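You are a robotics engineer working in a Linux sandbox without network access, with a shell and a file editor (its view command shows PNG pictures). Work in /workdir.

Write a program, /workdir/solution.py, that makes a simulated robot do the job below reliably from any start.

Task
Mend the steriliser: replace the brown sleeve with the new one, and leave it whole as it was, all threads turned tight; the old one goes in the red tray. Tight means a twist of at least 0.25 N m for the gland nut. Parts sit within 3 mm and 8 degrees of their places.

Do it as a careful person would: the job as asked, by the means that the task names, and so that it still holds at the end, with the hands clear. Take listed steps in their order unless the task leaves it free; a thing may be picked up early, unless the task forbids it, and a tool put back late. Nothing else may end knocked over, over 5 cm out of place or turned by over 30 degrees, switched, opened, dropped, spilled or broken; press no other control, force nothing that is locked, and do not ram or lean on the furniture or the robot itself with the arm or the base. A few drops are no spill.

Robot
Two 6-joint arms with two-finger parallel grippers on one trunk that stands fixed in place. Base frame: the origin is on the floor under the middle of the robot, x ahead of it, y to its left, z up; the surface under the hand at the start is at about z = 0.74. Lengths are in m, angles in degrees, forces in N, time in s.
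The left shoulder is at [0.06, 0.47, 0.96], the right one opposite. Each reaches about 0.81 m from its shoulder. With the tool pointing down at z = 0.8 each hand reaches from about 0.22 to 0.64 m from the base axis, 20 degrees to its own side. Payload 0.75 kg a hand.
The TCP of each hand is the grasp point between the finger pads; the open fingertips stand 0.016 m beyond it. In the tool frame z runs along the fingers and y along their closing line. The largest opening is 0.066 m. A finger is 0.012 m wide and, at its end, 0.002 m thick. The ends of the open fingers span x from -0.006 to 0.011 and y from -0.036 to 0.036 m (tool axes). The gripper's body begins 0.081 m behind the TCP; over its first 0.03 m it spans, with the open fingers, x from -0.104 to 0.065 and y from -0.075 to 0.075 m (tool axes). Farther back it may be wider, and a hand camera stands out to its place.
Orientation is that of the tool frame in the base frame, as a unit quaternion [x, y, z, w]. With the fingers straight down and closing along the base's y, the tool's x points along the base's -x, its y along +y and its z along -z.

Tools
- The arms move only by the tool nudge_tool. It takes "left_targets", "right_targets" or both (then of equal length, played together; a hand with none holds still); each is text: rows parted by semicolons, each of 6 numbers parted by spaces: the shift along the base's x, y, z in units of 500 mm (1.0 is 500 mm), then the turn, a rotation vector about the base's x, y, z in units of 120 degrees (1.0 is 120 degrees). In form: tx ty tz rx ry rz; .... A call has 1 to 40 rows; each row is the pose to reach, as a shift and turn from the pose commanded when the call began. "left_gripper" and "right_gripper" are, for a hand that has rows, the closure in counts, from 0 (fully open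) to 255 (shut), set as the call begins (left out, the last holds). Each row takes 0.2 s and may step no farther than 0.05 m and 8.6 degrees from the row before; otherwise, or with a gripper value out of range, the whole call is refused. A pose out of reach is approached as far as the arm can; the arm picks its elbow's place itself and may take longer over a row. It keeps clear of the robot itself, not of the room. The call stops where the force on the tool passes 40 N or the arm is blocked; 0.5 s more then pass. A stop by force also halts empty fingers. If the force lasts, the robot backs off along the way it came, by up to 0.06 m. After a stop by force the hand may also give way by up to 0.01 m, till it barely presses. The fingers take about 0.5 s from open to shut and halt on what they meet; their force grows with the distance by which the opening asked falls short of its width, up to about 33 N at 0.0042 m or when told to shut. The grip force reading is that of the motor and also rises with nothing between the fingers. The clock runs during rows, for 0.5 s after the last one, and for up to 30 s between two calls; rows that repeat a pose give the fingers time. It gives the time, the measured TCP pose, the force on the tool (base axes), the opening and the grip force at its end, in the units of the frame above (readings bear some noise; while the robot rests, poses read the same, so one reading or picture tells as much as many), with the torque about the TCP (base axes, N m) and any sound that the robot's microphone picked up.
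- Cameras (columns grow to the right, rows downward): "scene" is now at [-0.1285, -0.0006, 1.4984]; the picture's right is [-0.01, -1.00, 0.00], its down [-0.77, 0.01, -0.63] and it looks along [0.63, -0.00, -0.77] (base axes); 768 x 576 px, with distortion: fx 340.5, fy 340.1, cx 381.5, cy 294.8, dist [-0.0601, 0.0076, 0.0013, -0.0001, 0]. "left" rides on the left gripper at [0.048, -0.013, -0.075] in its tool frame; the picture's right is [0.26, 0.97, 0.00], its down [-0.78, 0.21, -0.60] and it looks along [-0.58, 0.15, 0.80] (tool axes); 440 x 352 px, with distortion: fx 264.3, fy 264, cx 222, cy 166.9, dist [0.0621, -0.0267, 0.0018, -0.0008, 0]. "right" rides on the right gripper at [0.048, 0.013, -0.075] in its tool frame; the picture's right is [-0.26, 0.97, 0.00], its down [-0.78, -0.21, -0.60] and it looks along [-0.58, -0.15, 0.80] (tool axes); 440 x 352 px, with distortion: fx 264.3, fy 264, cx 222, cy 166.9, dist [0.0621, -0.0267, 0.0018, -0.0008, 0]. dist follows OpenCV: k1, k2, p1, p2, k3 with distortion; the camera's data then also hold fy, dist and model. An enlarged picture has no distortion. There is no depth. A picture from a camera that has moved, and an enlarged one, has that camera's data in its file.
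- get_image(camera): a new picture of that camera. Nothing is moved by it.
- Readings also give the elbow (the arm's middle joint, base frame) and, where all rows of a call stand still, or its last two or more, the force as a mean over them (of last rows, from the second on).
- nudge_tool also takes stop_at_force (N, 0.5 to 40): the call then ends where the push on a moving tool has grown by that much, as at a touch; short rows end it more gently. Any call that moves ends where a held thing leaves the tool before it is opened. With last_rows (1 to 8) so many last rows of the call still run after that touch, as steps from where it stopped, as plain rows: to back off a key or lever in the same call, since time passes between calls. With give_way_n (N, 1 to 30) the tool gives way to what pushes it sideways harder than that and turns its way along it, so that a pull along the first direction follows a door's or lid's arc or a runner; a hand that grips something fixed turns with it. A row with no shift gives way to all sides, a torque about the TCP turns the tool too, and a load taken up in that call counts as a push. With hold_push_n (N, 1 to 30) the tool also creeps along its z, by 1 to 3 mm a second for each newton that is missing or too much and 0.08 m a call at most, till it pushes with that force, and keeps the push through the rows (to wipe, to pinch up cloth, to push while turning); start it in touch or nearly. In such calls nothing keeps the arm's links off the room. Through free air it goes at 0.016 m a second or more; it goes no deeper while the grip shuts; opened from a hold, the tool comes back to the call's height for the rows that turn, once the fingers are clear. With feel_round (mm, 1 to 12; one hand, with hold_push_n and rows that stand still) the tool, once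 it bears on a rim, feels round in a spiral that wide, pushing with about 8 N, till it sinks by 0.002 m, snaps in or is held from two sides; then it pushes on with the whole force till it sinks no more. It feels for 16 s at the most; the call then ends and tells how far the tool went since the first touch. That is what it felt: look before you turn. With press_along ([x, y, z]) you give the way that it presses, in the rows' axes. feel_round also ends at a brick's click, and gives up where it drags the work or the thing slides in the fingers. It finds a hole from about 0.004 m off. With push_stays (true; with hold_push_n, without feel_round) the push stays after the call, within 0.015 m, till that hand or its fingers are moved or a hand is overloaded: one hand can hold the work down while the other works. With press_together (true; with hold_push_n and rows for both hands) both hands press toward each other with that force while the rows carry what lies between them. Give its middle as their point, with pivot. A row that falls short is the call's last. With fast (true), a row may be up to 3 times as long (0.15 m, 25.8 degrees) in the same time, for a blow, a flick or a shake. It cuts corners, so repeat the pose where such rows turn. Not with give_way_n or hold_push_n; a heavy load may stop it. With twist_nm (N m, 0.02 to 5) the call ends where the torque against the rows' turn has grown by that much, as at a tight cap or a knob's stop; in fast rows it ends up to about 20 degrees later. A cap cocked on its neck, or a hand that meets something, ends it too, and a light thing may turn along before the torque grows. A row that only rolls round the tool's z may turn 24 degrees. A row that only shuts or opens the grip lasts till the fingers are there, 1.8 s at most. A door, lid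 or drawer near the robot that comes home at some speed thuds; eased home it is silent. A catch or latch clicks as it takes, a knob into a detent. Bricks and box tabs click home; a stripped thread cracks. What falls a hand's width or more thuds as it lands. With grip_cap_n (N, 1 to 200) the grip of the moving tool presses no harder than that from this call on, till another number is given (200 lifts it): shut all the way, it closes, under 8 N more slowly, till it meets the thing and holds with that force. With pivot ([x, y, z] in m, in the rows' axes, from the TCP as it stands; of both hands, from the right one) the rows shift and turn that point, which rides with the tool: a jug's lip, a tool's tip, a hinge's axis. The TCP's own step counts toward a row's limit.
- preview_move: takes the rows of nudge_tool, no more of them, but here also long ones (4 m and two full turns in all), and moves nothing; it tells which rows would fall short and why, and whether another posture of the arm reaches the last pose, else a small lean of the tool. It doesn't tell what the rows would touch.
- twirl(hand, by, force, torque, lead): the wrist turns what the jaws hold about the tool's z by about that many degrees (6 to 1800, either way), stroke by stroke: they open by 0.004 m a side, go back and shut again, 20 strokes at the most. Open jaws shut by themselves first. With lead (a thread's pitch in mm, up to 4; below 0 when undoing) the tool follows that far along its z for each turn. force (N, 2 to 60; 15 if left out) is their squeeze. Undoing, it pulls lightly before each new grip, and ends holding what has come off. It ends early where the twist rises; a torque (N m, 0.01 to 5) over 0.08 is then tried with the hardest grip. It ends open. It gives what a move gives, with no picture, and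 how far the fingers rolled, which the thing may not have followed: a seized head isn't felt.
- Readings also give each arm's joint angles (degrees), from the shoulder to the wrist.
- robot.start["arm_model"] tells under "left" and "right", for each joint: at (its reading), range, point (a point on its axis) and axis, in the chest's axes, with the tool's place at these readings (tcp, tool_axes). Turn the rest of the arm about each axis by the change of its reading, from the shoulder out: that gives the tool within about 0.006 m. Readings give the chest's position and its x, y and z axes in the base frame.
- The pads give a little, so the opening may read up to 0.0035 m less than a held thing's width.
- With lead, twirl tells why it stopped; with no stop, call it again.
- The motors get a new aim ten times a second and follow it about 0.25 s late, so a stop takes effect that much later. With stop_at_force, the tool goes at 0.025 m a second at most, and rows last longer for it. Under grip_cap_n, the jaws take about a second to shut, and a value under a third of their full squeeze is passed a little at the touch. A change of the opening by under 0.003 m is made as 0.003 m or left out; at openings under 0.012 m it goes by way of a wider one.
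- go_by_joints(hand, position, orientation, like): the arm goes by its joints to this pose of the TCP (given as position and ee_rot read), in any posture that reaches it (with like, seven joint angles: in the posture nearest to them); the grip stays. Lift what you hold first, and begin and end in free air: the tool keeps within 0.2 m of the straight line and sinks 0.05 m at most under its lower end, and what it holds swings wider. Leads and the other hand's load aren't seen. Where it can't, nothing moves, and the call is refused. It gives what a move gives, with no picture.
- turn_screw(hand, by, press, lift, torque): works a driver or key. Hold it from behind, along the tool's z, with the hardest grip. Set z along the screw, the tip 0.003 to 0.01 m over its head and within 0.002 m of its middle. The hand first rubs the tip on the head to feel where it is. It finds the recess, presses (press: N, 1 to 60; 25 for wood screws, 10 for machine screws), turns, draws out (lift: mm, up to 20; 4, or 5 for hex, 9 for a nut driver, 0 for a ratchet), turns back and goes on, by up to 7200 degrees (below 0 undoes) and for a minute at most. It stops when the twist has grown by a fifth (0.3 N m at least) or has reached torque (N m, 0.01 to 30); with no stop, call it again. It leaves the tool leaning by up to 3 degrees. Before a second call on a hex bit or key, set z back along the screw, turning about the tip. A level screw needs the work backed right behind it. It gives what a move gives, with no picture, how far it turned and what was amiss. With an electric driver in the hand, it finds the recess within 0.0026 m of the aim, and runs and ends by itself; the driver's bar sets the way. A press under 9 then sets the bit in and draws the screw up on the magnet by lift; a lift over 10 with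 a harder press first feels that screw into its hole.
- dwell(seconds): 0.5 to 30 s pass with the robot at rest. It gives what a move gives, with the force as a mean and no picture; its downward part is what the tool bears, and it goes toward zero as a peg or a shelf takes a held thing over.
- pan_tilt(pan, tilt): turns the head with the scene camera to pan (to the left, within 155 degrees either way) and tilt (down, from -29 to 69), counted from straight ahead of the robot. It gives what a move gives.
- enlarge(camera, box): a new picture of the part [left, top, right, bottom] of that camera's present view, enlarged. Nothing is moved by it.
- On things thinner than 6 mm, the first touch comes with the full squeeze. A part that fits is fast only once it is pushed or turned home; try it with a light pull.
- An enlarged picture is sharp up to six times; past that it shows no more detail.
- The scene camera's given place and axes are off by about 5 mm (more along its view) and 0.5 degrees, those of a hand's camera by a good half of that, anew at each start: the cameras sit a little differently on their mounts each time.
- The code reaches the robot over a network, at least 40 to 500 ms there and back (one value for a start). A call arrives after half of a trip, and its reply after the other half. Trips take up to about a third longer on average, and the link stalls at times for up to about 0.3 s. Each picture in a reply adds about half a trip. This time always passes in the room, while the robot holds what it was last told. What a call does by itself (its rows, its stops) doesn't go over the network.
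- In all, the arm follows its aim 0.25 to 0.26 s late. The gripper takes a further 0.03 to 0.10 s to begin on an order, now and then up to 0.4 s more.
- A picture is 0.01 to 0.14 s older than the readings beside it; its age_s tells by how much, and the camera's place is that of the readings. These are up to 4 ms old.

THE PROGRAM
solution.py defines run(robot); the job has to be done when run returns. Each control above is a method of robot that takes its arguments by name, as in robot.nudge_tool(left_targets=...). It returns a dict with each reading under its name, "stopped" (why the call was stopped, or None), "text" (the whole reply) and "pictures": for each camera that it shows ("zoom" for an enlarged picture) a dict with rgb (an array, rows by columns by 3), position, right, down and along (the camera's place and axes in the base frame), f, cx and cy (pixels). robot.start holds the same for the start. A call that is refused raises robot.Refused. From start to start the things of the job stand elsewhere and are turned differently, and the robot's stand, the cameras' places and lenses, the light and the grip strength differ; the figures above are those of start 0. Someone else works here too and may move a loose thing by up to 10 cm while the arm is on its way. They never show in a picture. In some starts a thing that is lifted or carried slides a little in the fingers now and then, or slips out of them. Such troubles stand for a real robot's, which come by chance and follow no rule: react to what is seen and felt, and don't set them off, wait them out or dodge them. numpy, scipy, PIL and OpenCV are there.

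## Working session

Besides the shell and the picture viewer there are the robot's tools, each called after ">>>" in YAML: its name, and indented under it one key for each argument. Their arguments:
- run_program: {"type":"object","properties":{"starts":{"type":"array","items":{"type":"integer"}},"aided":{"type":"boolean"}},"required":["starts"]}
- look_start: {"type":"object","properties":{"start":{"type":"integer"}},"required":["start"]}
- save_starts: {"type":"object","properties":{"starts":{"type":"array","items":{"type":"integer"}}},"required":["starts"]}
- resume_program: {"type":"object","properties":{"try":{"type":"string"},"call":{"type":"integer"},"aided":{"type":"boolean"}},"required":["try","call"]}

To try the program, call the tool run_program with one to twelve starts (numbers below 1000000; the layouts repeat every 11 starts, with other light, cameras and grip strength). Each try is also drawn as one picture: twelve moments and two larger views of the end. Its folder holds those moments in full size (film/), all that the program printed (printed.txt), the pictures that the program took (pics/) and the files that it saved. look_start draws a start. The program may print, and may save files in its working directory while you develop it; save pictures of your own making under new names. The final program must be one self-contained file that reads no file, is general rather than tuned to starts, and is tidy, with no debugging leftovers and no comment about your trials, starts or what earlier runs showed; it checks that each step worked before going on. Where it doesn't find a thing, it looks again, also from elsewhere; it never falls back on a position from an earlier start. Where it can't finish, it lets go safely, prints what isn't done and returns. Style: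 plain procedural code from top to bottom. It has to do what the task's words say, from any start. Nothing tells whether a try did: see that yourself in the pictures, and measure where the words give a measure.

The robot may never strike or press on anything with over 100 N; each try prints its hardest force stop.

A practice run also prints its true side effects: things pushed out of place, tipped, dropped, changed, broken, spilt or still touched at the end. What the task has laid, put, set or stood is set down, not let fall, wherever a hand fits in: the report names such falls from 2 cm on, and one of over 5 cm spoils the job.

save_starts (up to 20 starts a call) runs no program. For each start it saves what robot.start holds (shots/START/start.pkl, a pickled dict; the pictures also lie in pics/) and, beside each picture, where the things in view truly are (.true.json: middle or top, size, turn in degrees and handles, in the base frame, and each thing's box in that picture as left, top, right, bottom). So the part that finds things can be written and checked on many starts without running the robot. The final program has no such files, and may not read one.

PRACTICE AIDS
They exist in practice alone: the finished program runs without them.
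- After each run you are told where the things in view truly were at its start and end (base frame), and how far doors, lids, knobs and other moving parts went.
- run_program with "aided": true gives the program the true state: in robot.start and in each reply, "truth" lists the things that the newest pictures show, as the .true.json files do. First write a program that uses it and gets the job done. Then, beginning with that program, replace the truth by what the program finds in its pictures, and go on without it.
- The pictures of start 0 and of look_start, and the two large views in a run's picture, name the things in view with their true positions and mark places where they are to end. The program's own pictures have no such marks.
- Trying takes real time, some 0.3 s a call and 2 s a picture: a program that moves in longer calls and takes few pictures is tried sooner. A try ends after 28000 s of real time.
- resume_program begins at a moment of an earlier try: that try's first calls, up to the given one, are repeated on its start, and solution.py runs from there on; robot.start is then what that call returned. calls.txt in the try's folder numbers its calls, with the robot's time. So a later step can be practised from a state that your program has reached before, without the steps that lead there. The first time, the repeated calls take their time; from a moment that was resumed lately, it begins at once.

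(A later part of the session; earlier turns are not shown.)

>>> run_program:
  starts: [0]
  aided: true

```text
start 0: the program ran to its end; ended at 7 s after 10 calls; force stops 0; side effects: none; picture: runs/003_start0/film.png
truly, at the start (base frame, m): new sleeve middle [0.421, 0.11, 0.823], turned -56.0 degrees; gland nut middle [0.436, -0.04, 0.9], turned -90.0 degrees; lamp cover middle [0.436, -0.04, 0.921], turned -90.0 degrees; scrap top [0.406, -0.235, 0.754], turned -90.0 degrees; lamp chamber middle [0.436, -0.04, 0.822], turned -90.0 degrees; red tray middle [0.406, -0.235, 0.765], turned -90.0 degrees; beige work board middle [0.391, -0.04, 0.775], turned -90.0 degrees; blue water sample middle [0.396, -0.395, 0.754], turned -178.0 degrees; steriliser leaflet middle [0.696, -0.099, 0.873], turned -86.0 degrees
truly, at the end (base frame, m): new sleeve middle [0.421, 0.11, 0.823], turned -56.0 degrees; gland nut middle [0.436, -0.04, 0.9], turned -90.0 degrees; lamp cover middle [0.436, -0.04, 0.921], turned -90.0 degrees; scrap top [0.406, -0.235, 0.754], turned -90.0 degrees; blue water sample middle [0.396, -0.395, 0.754], turned -178.0 degrees; brown sample box left front ear middle [0.309, -0.482, 0.741], turned to -0.0 degrees (shut 90.0, open 0.0); brown sample box left side middle [0.399, -0.482, 0.741], turned to 0.0 degrees (shut 90.0, open 0.0); brown sample box front wall middle [0.311, -0.585, 0.741], turned to -0.0 degrees (shut 90.0, open 0.0); brown sample box wall top middle [0.286, -0.585, 0.741], turned to -0.0 degrees (shut 90.0, open 0.0); brown sample box inner wall middle [0.262, -0.585, 0.741], turned to 0.0 degrees (shut 90.0, open 0.0); brown sample box middle [0.399, -0.585, 0.741], turned -90.0 degrees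; brown sample box left back ear middle [0.487, -0.482, 0.741], turned to 0.0 degrees (shut 90.0, open 0.0); red tray middle [0.406, -0.235, 0.765], turned -90.0 degrees; brown sample box back wall middle [0.488, -0.585, 0.741], turned to -0.0 degrees (shut 90.0, open 0.0); brown sample box right front ear middle [0.309, -0.688, 0.741], turned to -0.0 degrees (shut 90.0, open 0.0); brown sample box left lid wing middle [0.573, -0.492, 0.741], turned to 0.0 degrees (shut 90.0, open 0.0)
truly, parts that move: brown sample box left front ear turns from 90 (shut) to 0 (open) degrees: -0 at the start, -0 to -0 on the way, -0 at the end; brown sample box left side turns from 90 (shut) to 0 (open) degrees: 0 at the start, 0 to 0 on the way, 0 at the end; brown sample box front wall turns from 90 (shut) to 0 (open) degrees: -0 at the start, -0 to -0 on the way, -0 at the end; brown sample box wall top turns from 90 (shut) to 0 (open) degrees: -0 at the start, -0 to -0 on the way, -0 at the end; brown sample box inner wall turns from 90 (shut) to 0 (open) degrees: 0 at the start, 0 to 0 on the way, 0 at the end; brown sample box left back ear turns from 90 (shut) to 0 (open) degrees: 0 at the start, 0 to 0 on the way, 0 at the end; brown sample box back wall turns from 90 (shut) to 0 (open) degrees: -0 at the start, -0 to -0 on the way, -0 at the end; brown sample box right front ear turns from 90 (shut) to 0 (open) degrees: -0 at the start, -0 to -0 on the way, -0 at the end
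492, 0.741], 'handles': [[0.583, -0.481, 0.741]], 'moves': 'turns', 'axis': [1.0, 0.0, 0.0], 'pivot': [0.571, -0.508, 0.741], 'now': 0.0, 'shut_open': [90.0, 0.0]}]
4.47 times; it has an f, cx and cy of its own
{'position': array([-1.208e-01,  1.000e-04,  1.511e+00]), 'right': array([ 9.e-04, -1.e+00,  0.e+00]), 'down': array([-6.691e-01, -6.000e-04, -7.432e-01]), 'along': array([ 7.432e-01,  7.000e-04, -6.691e-01]), 'f': 1523.0, 'cx': 236.0, 'cy': 398.7, 'age_s': 0.026, 'rgb': (576, 768, 3)}
8.42 times; it has an f, cx and cy of its own
{'position': array([-1.208e-01,  1.000e-04,  1.511e+00]), 'right': array([ 9.e-04, -1.e+00,  0.e+00]), 'down': array([-6.691e-01, -6.000e-04, -7.432e-01]), 'along': array([ 7.432e-01,  7.000e-04, -6.691e-01]), 'f': 2865.8, 'cx': 388.1, 'cy': 607.7, 'age_s': 0.046, 'rgb': (576, 768, 3)}
8.36 times; it has an f, cx and cy of its own
{'position': array([-1.208e-01,  1.000e-04,  1.511e+00]), 'right': array([ 9.e-04, -1.e+00,  0.e+00]), 'down': array([-6.691e-01, -6.000e-04, -7.432e-01]), 'along': array([ 7.432e-01,  7.000e-04, -6.691e-01]), 'f': 2846.6, 'cx': -185.1, 'cy': 607.5, 'age_s': 0.042, 'rgb': (576, 768, 3)}
8.51 times; it has an f, cx and cy of its own
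{'position': array([-1.208e-01,  1.000e-04,  1.511e+00]), 'right': array([ 9.e-04, -1.e+00,  0.e+00]), 'down': array([-6.691e-01, -6.000e-04, -7.432e-01]), 'along': array([ 7.432e-01,  7.000e-04, -6.691e-01]), 'f': 2897.0, 'cx': 251.4, 'cy': 333.3, 'age_s': 0.042, 'rgb': (576, 768, 3)}
7.63 times; it has an f, cx and cy of its own
{'position': array([-1.208e-01,  1.000e-04,  1.511e+00]), 'right': array([ 9.e-04, -1.e+00,  0.e+00]), 'down': array([-6.691e-01, -6.000e-04, -7.432e-01]), 'along': array([ 7.432e-01,  7.000e-04, -6.691e-01]), 'f': 2596.6, 'cx': 264.9, 'cy': -70.3, 'age_s': 0.038, 'rgb': (576, 768, 3)}
7.59 times; it has an f, cx and cy of its own
{'position': array([-1.208e-01,  1.000e-04,  1.511e+00]), 'right': array([ 9.e-04, -1.e+00,  0.e+00]), 'down': array([-6.691e-01, -6.000e-04, -7.432e-01]), 'along': array([ 7.432e-01,  7.000e-04, -6.691e-01]), 'f': 2584.1, 'cx': 717.0, 'cy': -160.9, 'age_s': 0.034, 'rgb': (576, 768, 3)}
7.52 times; it has an f, cx and cy of its own
{'position': array([-1.208e-01,  1.000e-04,  1.511e+00]), 'right': array([ 9.e-04, -1.e+00,  0.e+00]), 'down': array([-6.691e-01, -6.000e-04, -7.432e-01]), 'along': array([ 7.432e-01,  7.000e-04, -6.691e-01]), 'f': 2562.2, 'cx': -107.5, 'cy': -318.3, 'age_s': 0.044, 'rgb': (576, 768, 3)}
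```

```bash
cd /workdir/runs/003_start0; ls . pics; cat calls.txt; cut -c1-600 printed.txt | head -70; python3 -c "
import cv2,numpy as np
r=lambda n:cv2.imread(f'z_{n}.png')
cv2.imwrite('/workdir/pics/a.png',np.vstack([np.hstack([r('leaf1'),r('leaf2')]),np.hstack([r('leaf3'),r('leaf')])]))
cv2.imwrite('/workdir/pics/b.png',np.hstack([r('sl')[:,150:650],r('st')[:,150:650],r('cr')[:,150:650]]))
"
```

```text
.:
calls.txt
film
film.png
pics
printed.txt
solution.py
z_cr.png
z_leaf.png
z_leaf1.png
z_leaf2.png
z_leaf3.png
z_sl.png
z_st.png

pics:
000_left.json
000_left.png
000_right.json
000_right.png
000_scene.json
000_scene.png
003_scene.json
003_scene.png
004_zoom.json
004_zoom.png
005_zoom.json
005_zoom.png
006_zoom.json
006_zoom.png
007_zoom.json
007_zoom.png
008_zoom.json
008_zoom.png
009_zoom.json
009_zoom.png
010_zoom.json
010_zoom.png
1 2.6 s nudge_tool
2 3.8 s pan_tilt
3 4.0 s get_image
4 4.2 s enlarge
5 4.6 s enlarge
6 5.1 s enlarge
7 5.5 s enlarge
8 5.9 s enlarge
9 6.3 s enlarge
10 6.7 s enlarge
time: 2.6
left_position: [0.2772, 0.3853, 1.0639]
left_ee_rot: [0.001, 1.0, 0.001, -0.006]
left_ft_force: [3.4, -0.6, 1.8]
left_torque: [-0.05, -0.14, 0.03]
left_opening: 0.066
left_grip_force: 0.1
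left_joint angles: [21.2, -23.4, 0.0, 112.5, 0.2, 91.6, 21.0]
left_elbow: [-0.0001, 0.4929, 1.259]
right_position: [0.3262, -0.4429, 1.0636]
right_ee_rot: [-0.002, 1.0, 0.003, -0.005]
right_ft_force: [3.8, 0.5, 0.8]
right_torque: [0.0, -0.12, 0.0]
right_opening: 0.066
right_grip_force: 0.0
right_joint angles: [5.6, -16.9, 0.0, 107.1, 0.3, 90.4, 5.4]
right_elbow: [0.03, -0.4728, 1.2641]
left joints allow a turn about the tool's z of: [190.0, -150.0]
right joints allow a turn about the tool's z of: [170.0, -180.0]
chest position: [-0.0001, 0.0001, 0.9599]
chest axes: [[1.0, 0.0, 0.0], [0.0, 1.0, 0.0], [0.0, 0.0, 1.0]]
head pan, tilt: [-0.4, 50.8]
dict_keys(['stopped', 'text', 'time', 'left_position', 'left_ee_rot', 'left_ft_force', 'left_torque', 'left_opening', 'left_grip_force', 'left_joint angles', 'left_elbow', 'right_position', 'right_ee_rot', 'right_ft_force', 'right_torque', 'right_opening', 'right_grip_force', 'right_joint angles', 'right_elbow', "left joints allow a turn about the tool's z of", "right joints allow a turn about the tool's z of", 'chest position', 'chest axes', 'head pan, tilt', 'truth', 'pictures']) dict_keys([])
time: 3.8
left_position: [0.277, 0.3864, 1.0636]
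left_ee_rot: [0.0, 1.0, 0.001, -0.006]
left_ft_force: [3.7, -2.0, 1.4]
left_torque: [-0.01, -0.1, 0.0]
left_opening: 0.066
left_grip_force: 0.1
left_joint angles: [20.9, -23.5, 0.0, 112.6, 0.2, 91.6, 20.9]
left_elbow: [-0.0009, 0.4929, 1.2589]
right_position: [0.3256, -0.4442, 1.0633]
right_ee_rot: [-0.001, 1.0, 0.003, -0.005]
right_ft_force: [4.3, 0.4, 1.3]
right_torque: [-0.01, -0.07, 0.01]
right_opening: 0.066
right_grip_force: 0.1
right_joint angles: [5.3, -17.0, 0.0, 107.3, 0.3, 90.4, 5.2]
right_elbow: [0.029, -0.4728, 1.264]
chest position: [-0.0001, 0.0001, 0.9599]
chest axes: [[1.0, 0.0, 0.0], [0.0, 1.0, 0.0], [0.0, 0.0, 1.0]]
head pan, tilt: [0.1, 42.0]
dict_keys(['stopped', 'text', 'time', 'left_position', 'left_ee_rot', 'left_ft_force', 'left_torque', 'left_opening', 'left_grip_force', 'left_joint angles', 'left_elbow', 'right_position', 'right_ee_rot', 'right_ft_force', 'right_torque', 'right_opening', 'right_grip_force', 'right_joint angles', 'right_elbow', 'chest position', 'chest axes', 'head pan, tilt', 'truth', 'pictures']) dict_keys([])
taken
dict_keys(['stopped', 'text', 'taken', 'truth', 'pictures']) dict_keys(['scene'])
[{'name': 'new sleeve', 'centre': [0.421, 0.11, 0.823], 'size': [0.031, 0.031, 0.146], 'yaw': -56.0, 'tilt': 0, 'foot_top_z': [0.75, 0.896]}, {'name': 'gland nut', 'centre': [0.436, -0.04, 0.9], 'size': [0.046, 0.046, 0.026], 'yaw': -90.0, 'tilt': 0, 'foot_top_z': [0.887, 0.913]}, {'name': 'lamp cover', 'centre': [0.436, -0.04, 0.921], 'size': [0.042, 0.042, 0.033], 'yaw': -90.0, 'tilt': 0, 'foot_top_z': [0.904, 0.937]}, {'name': 'scrap', 'top': [0.406, -0.235, 0.754], 'size': [0.084, 0.194], 'yaw': -90.0}, {'name': 'blue water sample', 'centre': [0.396, -0.395, 0.754], 'size': [0.075, 0.028, 
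4.47 times; it has an f, cx and cy of its own
{'position': array([-1.208e-01,  1.000e-04,  1.511e+00]), 'right': array([ 9.e-04, -1.e+00,  0.e+00]), 'down': array([-6.691e-01, -6.000e-04, -7.432e-01]), 'along': array([ 7.432e-01,  7.000e-04, -6.691e-01]), 'f': 1523.0, 'cx': 236.0, 'cy': 398.7, 'age_s': 0.026, 'rgb': (576, 768, 3)}
8.42 times; it has an f, cx and cy of its own
{'position': array([-1.208e-01,  1.000e-04,  1.511e+00]), 'right': array([ 9.e-04, -1.e+00,  0.e+00]), 'down': array([-6.691e-01, -6.000e-04, -7.432e-01]), 'along': array([ 7.432e-01,  7.000e-04, -6.691e-01]), 'f': 2865.8, 'cx': 388.1, 'cy': 607.7, 'age_s': 0.046, 'rgb': (576, 768, 3)}
8.36 times; it has an f, cx and cy of its own
{'position': array([-1.208e-01,  1.000e-04,  1.511e+00]), 'right': array([ 9.e-04, -1.e+00,  0.e+00]), 'down': array([-6.691e-01, -6.000e-04, -7.432e-01]), 'along': array([ 7.432e-01,  7.000e-04, -6.691e-01]), 'f': 2846.6, 'cx': -185.1, 'cy': 607.5, 'age_s': 0.042, 'rgb': (576, 768, 3)}
8.51 times; it has an f, cx and cy of its own
{'position': array([-1.208e-01,  1.000e-04,  1.511e+00]), 'right': array([ 9.e-04, -1.e+00,  0.e+00]), 'down': array([-6.691e-01, -6.000e-04, -7.432e-01]), 'along': array([ 7.432e-01,  7.000e-04, -6.691e-01]), 'f': 2897.0, 'cx': 251.4, 'cy': 333.3, 'age_s': 0.042, 'rgb': (576, 768, 3)}
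7.63 times; it has an f, cx and cy of its own
{'position': array([-1.208e-01,  1.000e-04,  1.511e+00]), 'right': array([ 9.e-04, -1.e+00,  0.e+00]), 'down': array([-6.691e-01, -6.000e-04, -7.432e-01]), 'along': array([ 7.432e-01,  7.000e-04, -6.691e-01]), 'f': 2596.6, 'cx': 264.9, 'cy': -70.3, 'age_s': 0.038, 'rgb': (576, 768, 3)}
7.59 times; it has an f, cx and cy of its own
{'position': array([-1.208e-01,  1.000e-04,  1.511e+00]), 'right': array([ 9.e-04, -1.e+00,  0.e+00]), 'down': array([-6.691e-01, -6.000e-04, -7.432e-01]), 'along': array([ 7.432e-01,  7.000e-04, -6.691e-01]), 'f': 2584.1, 'cx': 717.0, 'cy': -160.9, 'age_s': 0.034, 'rgb': (576, 768, 3)}
7.52 times; it has an f, cx and cy of its own
{'position': array([-1.208e-01,  1.000e-04,  1.511e+00]), 'right': array([ 9.e-04, -1.e+00,  0.e+00]), 'down': array([-6.691e-01, -6.000e-04, -7.432e-01]), 'along': array([ 7.432e-01,  7.000e-04, -6.691e-01]), 'f': 2562.2, 'cx': -107.5, 'cy': -318.3, 'age_s': 0.044, 'rgb': (576, 768, 3)}
```

View /workdir/pics/a.png

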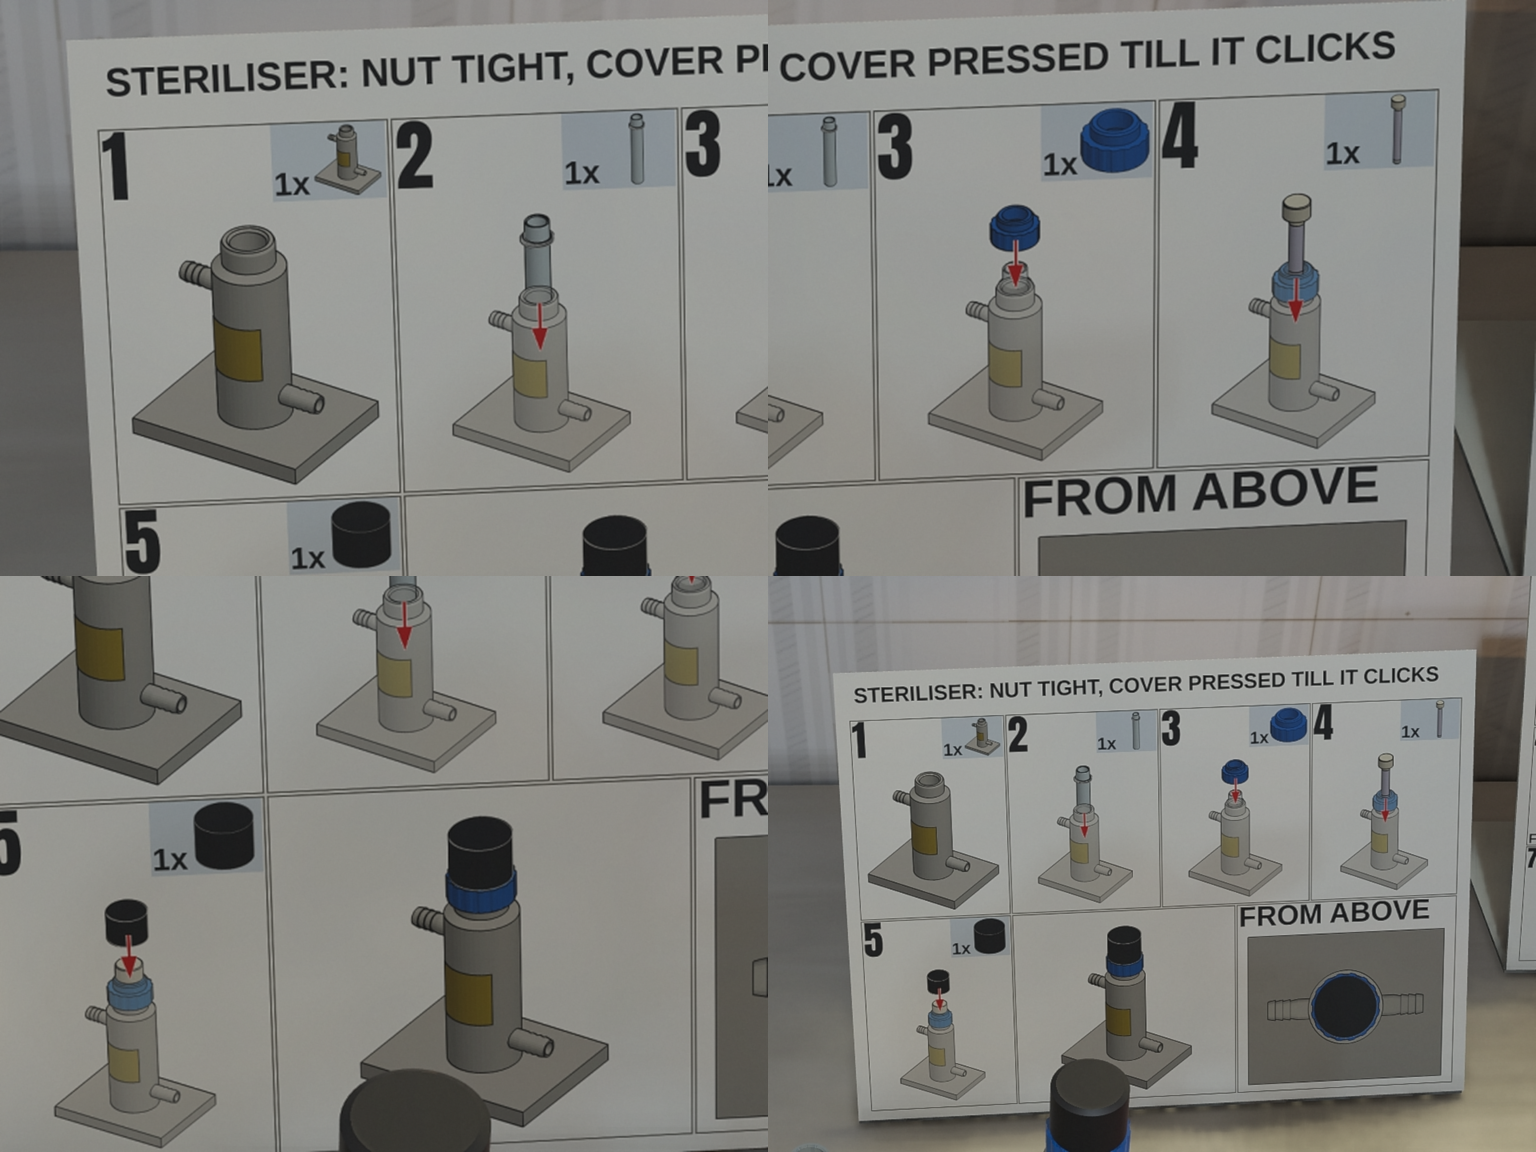

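View /workdir/pics/b.png

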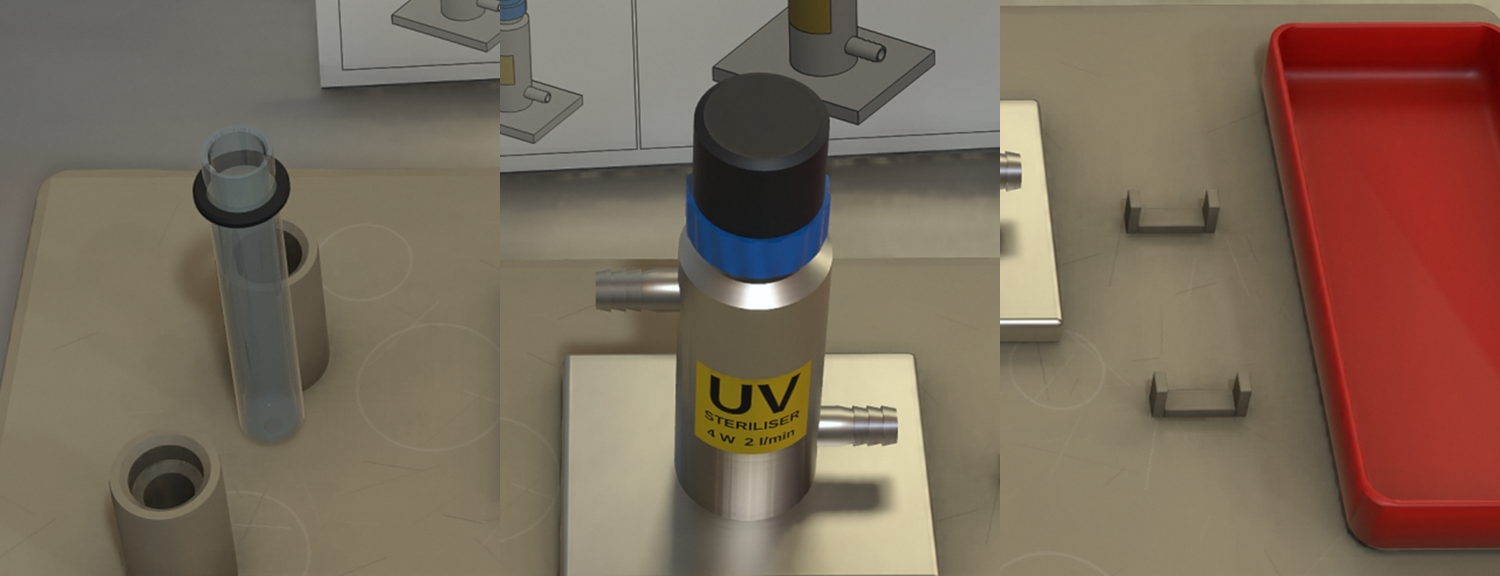

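>>> save_starts:
  starts: [11,12,13,14,15,16,17,18,19,20,21,23,34,45,1000,5001,77777,123456,500000,999999]

```text
shots/11: start.pkl, pics/000_scene.true.json, pics/000_right.true.json, pics/000_left.true.json
shots/12: start.pkl, pics/000_scene.true.json, pics/000_right.true.json, pics/000_left.true.json
shots/13: start.pkl, pics/000_scene.true.json, pics/000_right.true.json, pics/000_left.true.json
shots/14: start.pkl, pics/000_scene.true.json, pics/000_right.true.json, pics/000_left.true.json
shots/15: start.pkl, pics/000_scene.true.json, pics/000_right.true.json, pics/000_left.true.json
shots/16: start.pkl, pics/000_scene.true.json, pics/000_right.true.json, pics/000_left.true.json
shots/17: start.pkl, pics/000_scene.true.json, pics/000_right.true.json, pics/000_left.true.json
shots/18: start.pkl, pics/000_scene.true.json, pics/000_right.true.json, pics/000_left.true.json
shots/19: start.pkl, pics/000_scene.true.json, pics/000_right.true.json, pics/000_left.true.json
shots/20: start.pkl, pics/000_scene.true.json, pics/000_right.true.json, pics/000_left.true.json
shots/21: start.pkl, pics/000_scene.true.json, pics/000_right.true.json, pics/000_left.true.json
shots/23: start.pkl, pics/000_scene.true.json, pics/000_right.true.json, pics/000_left.true.json
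shots/34: start.pkl, pics/000_scene.true.json, pics/000_right.true.json, pics/000_left.true.json
shots/45: start.pkl, pics/000_scene.true.json, pics/000_right.true.json, pics/000_left.true.json
shots/1000: start.pkl, pics/000_scene.true.json, pics/000_right.true.json, pics/000_left.true.json
shots/5001: start.pkl, pics/000_scene.true.json, pics/000_right.true.json, pics/000_left.true.json
shots/77777: start.pkl, pics/000_scene.true.json, pics/000_right.true.json, pics/000_left.true.json
shots/123456: start.pkl, pics/000_scene.true.json, pics/000_right.true.json, pics/000_left.true.json
shots/500000: start.pkl, pics/000_scene.true.json, pics/000_right.true.json, pics/000_left.true.json
shots/999999: start.pkl, pics/000_scene.true.json, pics/000_right.true.json, pics/000_left.true.json
```

```bash
cd /workdir; cat > boxpnp.py <<'EOF'
import json,numpy as np,itertools
from scipy.spatial.transform import Rotation as Ro
from scipy.optimize import least_squares
def camR(p): 
    R=np.array([p['right'],p['down'],p['along']]).T
    u,_,vt=np.linalg.svd(R); return u@vt
def project(p,P,R=None,t=None):
    R=camR(p) if R is None else R; t=np.array(p['position']) if t is None else t
    q=(np.asarray(P)-t)@R; x=q[...,0]/q[...,2]; y=q[...,1]/q[...,2]
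    if 'dist' in p:
        k1,k2,p1,p2,k3=p['dist']; r2=x*x+y*y; g=1+k1*r2+k2*r2*r2+k3*r2**3
        x,y=x*g+2*p1*x*y+p2*(r2+2*x*x), y*g+p1*(r2+2*y*y)+2*p2*x*y
    return np.stack([p['cx']+p['f']*x,p['cy']+p.get('fy',p['f'])*y],-1)
def corners(t):
    c=np.array(list(itertools.product([-.5,.5],repeat=3)))*t['size']
    return Ro.from_euler('z',t['yaw'],degrees=True).apply(c)+t['centre']
def fit(p,things,W,H,names=('gland nut','lamp cover','red tray','lamp chamber','blue water sample','new sleeve','beige work board')):
    R0=camR(p); t0=np.array(p['position'])
    T=[t for t in things if t['name'] in names and 'box' in t and t.get('tilt',0)==0]
    def res(x):
        R=Ro.from_rotvec(x[:3]).as_matrix()@R0; out=[]
        for t in T:
            uv=project(p,corners(t),R,t0+x[3:]); b=np.r_[uv.min(0),uv.max(0)]
            for i in range(4):
                if 0<t['box'][i]<(W,H)[i%2]-1: out.append(b[i]-t['box'][i])
        return np.r_[out,x[3:]/0.02*0.3]
    s=least_squares(res,np.zeros(6),loss='soft_l1')
    return s.x,res(s.x)[:-3],res(np.zeros(6))[:-3]
if __name__=='__main__':
    for s in range(11):
        for c in ['scene','left','right']:
            p=json.load(open(f'shots/{s}/pics/000_{c}.json')); T=json.load(open(f'shots/{s}/pics/000_{c}.true.json'))['things']
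            x,r,r0=fit(p,T,*((768,576) if c=='scene' else (440,352)))
            print(s,c,len(r),'rot',np.degrees(x[:3]).round(1),'pos',(x[3:]*1000).round(1),'rms',r.std().round(2),np.sqrt((r0**2).mean()).round(1))
EOF
python3 boxpnp.py; python3 -c "
import json,os
for s in sorted(map(int,os.listdir('shots')),key=lambda s:(s%11,s)):
    seen={}
    for c in ['scene','left','right']:
        for t in json.load(open(f'shots/{s}/pics/000_{c}.true.json'))['things']: seen[t['name']]=t
    n=seen.get('new sleeve',{})
    print(s%11,s,seen['lamp chamber']['centre'],seen['lamp chamber']['yaw'],n.get('centre'),n.get('tilt'),n.get('yaw'))
"
```

```text
0 scene 28 rot [2.4 0.2 1.2] pos [-19.4 -34.3  39.1] rms 4.34 5.7
0 left 13 rot [-0.6 -2.8  7.9] pos [-111.2  -48.1   72.2] rms 17.43 32.9
0 right 16 rot [12.9  9.9  3.2] pos [  86.8 -105.8   83.7] rms 18.86 29.6
1 scene 24 rot [ 3.6 -2.   1.2] pos [-47.2 -62.2  23.7] rms 4.54 8.2
1 left 15 rot [ 6.2 -6.   0. ] pos [-46.1 -20.5  43.7] rms 11.73 21.5
1 right 18 rot [17.4  6.2  0.5] pos [  25.5 -105.9   43.6] rms 15.21 61.7
2 scene 28 rot [ 1.2 -1.4  0.7] pos [-23.  -16.2   7.5] rms 4.93 7.0
2 left 16 rot [ -8.5   9.5 -11.2] pos [65.3 66.9 40.9] rms 16.3 550.4
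2 right 13 rot [-0.1 -0.1 -0.1] pos [ 1.6 -4.9  1.8] rms 25.71 28.0
3 scene 28 rot [ 2.7 -3.1  1. ] pos [-61.7 -49.  -10.5] rms 5.44 7.1
3 left 13 rot [ 4.2 -8.7  3.7] pos [-104.7  -43.4   78.9] rms 23.81 35.5
3 right 17 rot [7.1 4.9 0.7] pos [ 42.1 -54.5  78.8] rms 16.06 28.4
4 scene 28 rot [ 0.9 -0.7  0.3] pos [-23.2 -13.7  14.3] rms 4.26 5.0
4 left 17 rot [ 1.9 -7.4  8.1] pos [-99.3 -65.4  65.5] rms 20.88 36.1
4 right 16 rot [13.9 15.6  4.8] pos [ 97.  -89.9 113.4] rms 8.64 28.9
5 scene 28 rot [ 3.2 -4.9  1.4] pos [-87.1 -49.2  -1.6] rms 6.0 8.5
5 left 13 rot [-3.1  5.   7.5] pos [ 11.8   5.8 116.6] rms 19.3 38.4
5 right 25 rot [ 13.  -14.7   2.9] pos [-150.5  -73.    16.4] rms 15.77 27.9
6 scene 28 rot [1.3 0.3 1. ] pos [-15.  -23.3  20.3] rms 4.35 5.4
6 left 12 rot [  9.3 -24.4  18.8] pos [-165.5 -174.5  -75.7] rms 15.11 33.7
6 right 14 rot [13.4 15.9  0.5] pos [113.6 -83.7 133.5] rms 8.99 28.6
7 scene 28 rot [ 3.6 -1.6  0.8] pos [-37.9 -60.8  11.6] rms 5.63 8.5
7 left 16 rot [5.3 0.6 3.3] pos [-14.9 -66.8  52.8] rms 14.31 35.9
7 right 14 rot [13.9  8.6  2. ] pos [ 71.  -88.1 107.9] rms 8.5 31.5
8 scene 28 rot [ 1.2 -0.2  0.5] pos [-28.6 -22.1  21.7] rms 5.3 6.1
8 left 12 rot [-11.9  -3.1  -5.1] pos [ 9.6 85.8 73. ] rms 30.75 46.0
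8 right 14 rot [17.5  5.9  2. ] pos [  39.1 -131.8   96.3] rms 7.73 27.1
9 scene 28 rot [ 2.9 -2.6  1.8] pos [-66.  -50.4  35.8] rms 3.99 7.1
9 left 20 rot [-5.1 -5.6  3.8] pos [-75.1  17.1  34.4] rms 11.12 19.5
9 right 17 rot [-0.2  0.   0. ] pos [  6.4 -34.1  24.5] rms 10.84 26.7
10 scene 28 rot [ 2.9 -5.   0.9] pos [-81.5 -40.3 -30.3] rms 5.79 7.4
10 left 11 rot [ 1.1 -5.2 -2.9] pos [-15.9  -3.   45.5] rms 15.1 34.4
10 right 22 rot [7.1 4.9 0.9] pos [  2.1 -61.8  33.7] rms 22.68 27.8
0 0 [0.436, -0.04, 0.822] -90.0 [0.421, 0.11, 0.823] 0 -56.0
0 11 [0.436, -0.04, 0.822] -90.0 [0.421, 0.11, 0.823] 0 -56.0
0 999999 [0.436, -0.04, 0.822] -90.0 [0.421, 0.11, 0.823] 0 -56.0
1 1 [0.386, 0.11, 0.822] -90.0 [0.548, 0.157, 0.794] 47 67.0
1 12 [0.386, 0.11, 0.822] -90.0 [0.548, 0.157, 0.794] 47 67.0
1 23 [0.386, 0.11, 0.822] -90.0 [0.548, 0.157, 0.794] 47 67.0
1 34 [0.386, 0.11, 0.822] -90.0 [0.548, 0.157, 0.794] 47 67.0
1 45 [0.386, 0.11, 0.822] -90.0 [0.548, 0.157, 0.794] 47 67.0
2 2 [0.436, 0.16, 0.822] -90.0 [0.538, 0.267, 0.823] 0 131.0
2 13 [0.436, 0.16, 0.822] -90.0 [0.538, 0.267, 0.823] 0 131.0
3 3 [0.436, 0.06, 0.822] -90.0 [0.406, 0.173, 0.823] 0 124.0
3 14 [0.436, 0.06, 0.822] -90.0 [0.406, 0.173, 0.823] 0 124.0
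3 123456 [0.436, 0.06, 0.822] -90.0 [0.406, 0.173, 0.823] 0 124.0
4 4 [0.436, 0.06, 0.822] -90.0 [0.412, 0.214, 0.823] 0 -66.0
4 15 [0.436, 0.06, 0.822] -90.0 [0.412, 0.214, 0.823] 0 -66.0
5 5 [0.386, 0.01, 0.822] -90.0 [0.385, 0.185, 0.823] 0 47.0
5 16 [0.386, 0.01, 0.822] -90.0 [0.385, 0.185, 0.823] 0 47.0
6 6 [0.486, 0.11, 0.822] -90.0 [0.528, 0.211, 0.823] 0 -168.0
6 17 [0.486, 0.11, 0.822] -90.0 [0.528, 0.211, 0.823] 0 -168.0
6 500000 [0.486, 0.11, 0.822] -90.0 [0.528, 0.211, 0.823] 0 -168.0
7 7 [0.436, 0.11, 0.822] -90.0 [0.536, 0.099, 0.823] 0 -94.0
7 18 [0.436, 0.11, 0.822] -90.0 [0.536, 0.099, 0.823] 0 -94.0
7 5001 [0.436, 0.11, 0.822] -90.0 [0.536, 0.099, 0.823] 0 -94.0
7 77777 [0.436, 0.11, 0.822] -90.0 [0.536, 0.099, 0.823] 0 -94.0
8 8 [0.436, -0.04, 0.822] -90.0 [0.453, 0.202, 0.823] 0 -141.0
8 19 [0.436, -0.04, 0.822] -90.0 [0.453, 0.202, 0.823] 0 -141.0
9 9 [0.386, 0.01, 0.822] -90.0 [0.3, -0.035, 0.823] 0 -90.0
9 20 [0.386, 0.01, 0.822] -90.0 [0.3, -0.035, 0.823] 0 -90.0
10 10 [0.436, 0.06, 0.822] -90.0 [0.339, 0.062, 0.823] 0 97.0
10 21 [0.436, 0.06, 0.822] -90.0 [0.339, 0.062, 0.823] 0 97.0
10 1000 [0.436, 0.06, 0.822] -90.0 [0.339, 0.062, 0.823] 0 97.0
```

```bash
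cd /workdir; mkdir -p dev; cat > dev/base0.py <<'EOF'
import numpy as np, cv2, pickle
from scipy.spatial.transform import Rotation as Ro
from scipy.optimize import least_squares
G={}
LOG=[]
def rv(v): return Ro.from_rotvec(v).as_matrix()
def logR(R): return Ro.from_matrix(R).as_rotvec()
def tool(yaw,pitch,roll=0):
    return Ro.from_euler('ZY',[yaw,-pitch],degrees=True).as_matrix()@np.diag([-1.,1,-1])@rv([0,0,np.radians(roll)])
def init(robot):
    G['r']=robot; G['last']=robot.start; G['truth']=robot.start.get('truth')
def call(name,**k):
    r=getattr(G['r'],name)(**k)
    if 'left_position' in r: G['last']=r
    if r.get('truth'): G['truth']=r['truth']
    return r
def pose(h):
    r=G['last']; return np.array(r[h+'_position']),Ro.from_quat(r[h+'_ee_rot']).as_matrix()
def rowtext(L): return ';'.join(' '.join(f'{v:.6f}' for v in np.r_[d/0.5,np.degrees(w)/120]) for d,w in L)
def shift(h,d,w=(0,0,0),step=0.03,astep=7,hold=0,grip=None,**k):
    d=np.array(d,float); w=np.array(w,float)
    n=int(max(1,np.ceil(np.linalg.norm(d)/step),np.ceil(np.degrees(np.linalg.norm(w))/astep)))
    n=min(n,40-hold)
    L=[(d*(i+1)/n,w*(i+1)/n) for i in range(n)]+[(d,w)]*hold
    if grip is not None: k[h+'_gripper']=grip
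    return call('nudge_tool',**{h+'_targets':rowtext(L)},**k)
def move(h,p,R=None,iters=1,tol=0.0007,verbose=False,**k):
    for i in range(iters):
        p0,R0=pose(h); w=logR(R@R0.T) if R is not None else np.zeros(3); d=np.array(p)-p0
        if verbose: print('   err',(d*1000).round(1),np.degrees(w).round(2))
        if i and np.linalg.norm(d)<tol and np.linalg.norm(w)<0.006: break
        r=shift(h,d,w,hold=2,**k)
        if r['stopped']: print('STOP',r['stopped']); break
    return G['last']
def brief(h,tag=''):
    r=G['last']
    print(tag,h,'t',r['time'],'p',r[h+'_position'],'F',r[h+'_ft_force'],'T',r[h+'_torque'],'open',r[h+'_opening'],r[h+'_grip_force'],'q',r[h+'_joint angles'],'stop',r['stopped'])
def extra(r):
    for l in r['text'].split('\n'):
        if not l.startswith(('left_','right_','chest','head pan','time:','left joints','right joints','truth')): print('   |',l[:400])
def camR(p):
    u,_,vt=np.linalg.svd(np.array([p['right'],p['down'],p['along']]).T); return u@vt
def project(p,P,R=None,t=None):
    R=camR(p) if R is None else R; t=np.array(p['position']) if t is None else t
    q=(np.asarray(P)-t)@R; x=q[...,0]/q[...,2]; y=q[...,1]/q[...,2]
    if 'dist' in p:
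        k1,k2,p1,p2,k3=p['dist']; r2=x*x+y*y; g=1+k1*r2+k2*r2*r2+k3*r2**3
        x,y=x*g+2*p1*x*y+p2*(r2+2*x*x), y*g+p1*(r2+2*y*y)+2*p2*x*y
    return np.stack([p['cx']+p['f']*x,p['cy']+p.get('fy',p['f'])*y],-1)
def snap(cam,tag,box=None):
    r=call('get_image',camera=cam) if box is None else call('enlarge',camera=cam,box=[int(b) for b in box])
    p=r['pictures'][cam if box is None else 'zoom']
    LOG.append(dict(tag=tag,cam=cam,pic=p,truth=r.get('truth'),read={k:v for k,v in G['last'].items() if k not in('pictures','truth','text')}))
    cv2.imwrite(f'p_{tag}.png',p['rgb'][...,::-1])
    return p
def zoom(cam,full,P,w,tag):
    u,v=project(full,P); H,W=full['rgb'].shape[:2]; h=w*H/W
    u=np.clip(u,w,W-w); v=np.clip(v,h,H-h)
    return snap(cam,tag,[u-w,v-h,u+w,v+h])
def thing(n):
    for t in G['truth']:
        if t['name']==n: return t
def show(names=('new sleeve','brown sleeve','gland nut','lamp cover','lamp chamber')):
    for t in G['truth']:
        if not any(w in t['name'] for w in('box','sample','leaflet','board','scrap')): print('     ',t['name'],t.get('centre'),t.get('size'),'yaw',t.get('yaw'),'tilt',t.get('tilt'),t.get('foot_top_z'))
def save(): pickle.dump(LOG,open('log.pkl','wb'))
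EOF
cat > dev/e1.py <<'EOF'
def run(robot):
    init(robot)
    C=np.array(thing('lamp chamber')['centre']); C[2]=0
    show()
    move('left',[0.28,0.42,1.08],tool(0,0)); move('right',[0.28,-0.42,1.08],tool(0,0))
    call('pan_tilt',pan=5,tilt=48)
    s=snap('scene','s0'); show()
    N=thing('new sleeve')['centre']
    zoom('scene',s,N,64,'s_sleeve'); zoom('scene',s,C+[0,0,0.84],64,'s_ch'); zoom('scene',s,C+[-0.04,0,0.8],140,'s_board')
    for h,sg in(('left',1),('right',-1)):
        sh=np.array([0.06,0.47*sg,0]); d=C-sh; yaw=np.degrees(np.arctan2(d[1],d[0])); u=d/np.linalg.norm(d)
        P=[(C-0.2*u+[0,0,1.05],tool(yaw,0)),(C-0.13*u+[0,0,1.0],tool(yaw,0)),(C-0.1*u+[0,0,1.0],tool(yaw,0,60*sg)),(C-0.1*u+[0,0,1.0],tool(yaw,25)),(C-0.16*u+[0,0,0.98],tool(yaw,45)),(C+[0,0.22*sg,1.0],tool(-90*sg,20)),(C+[0,0.2*sg,0.93],tool(-90*sg,45)),(C+[0,0.22*sg,1.0],tool(-90*sg,20)),(C-0.2*u+[0,0,1.05],tool(yaw,0))]
        for i,(p,R) in enumerate(P):
            if i==6 and h=='left': p=p+[0,0,0.03]
            move(h,p,R,iters=4,verbose=i<3); brief(h,i)
            f=snap(h,f'{h}{i}')
            if i in(1,6): zoom(h,f,C+[0,0,0.85],90,f'{h}{i}z')
        move(h,[0.28,0.42*sg,1.08],tool(0,0))
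    save()
EOF
cat dev/base0.py dev/e1.py > solution.py
```

```text
(no output)
```

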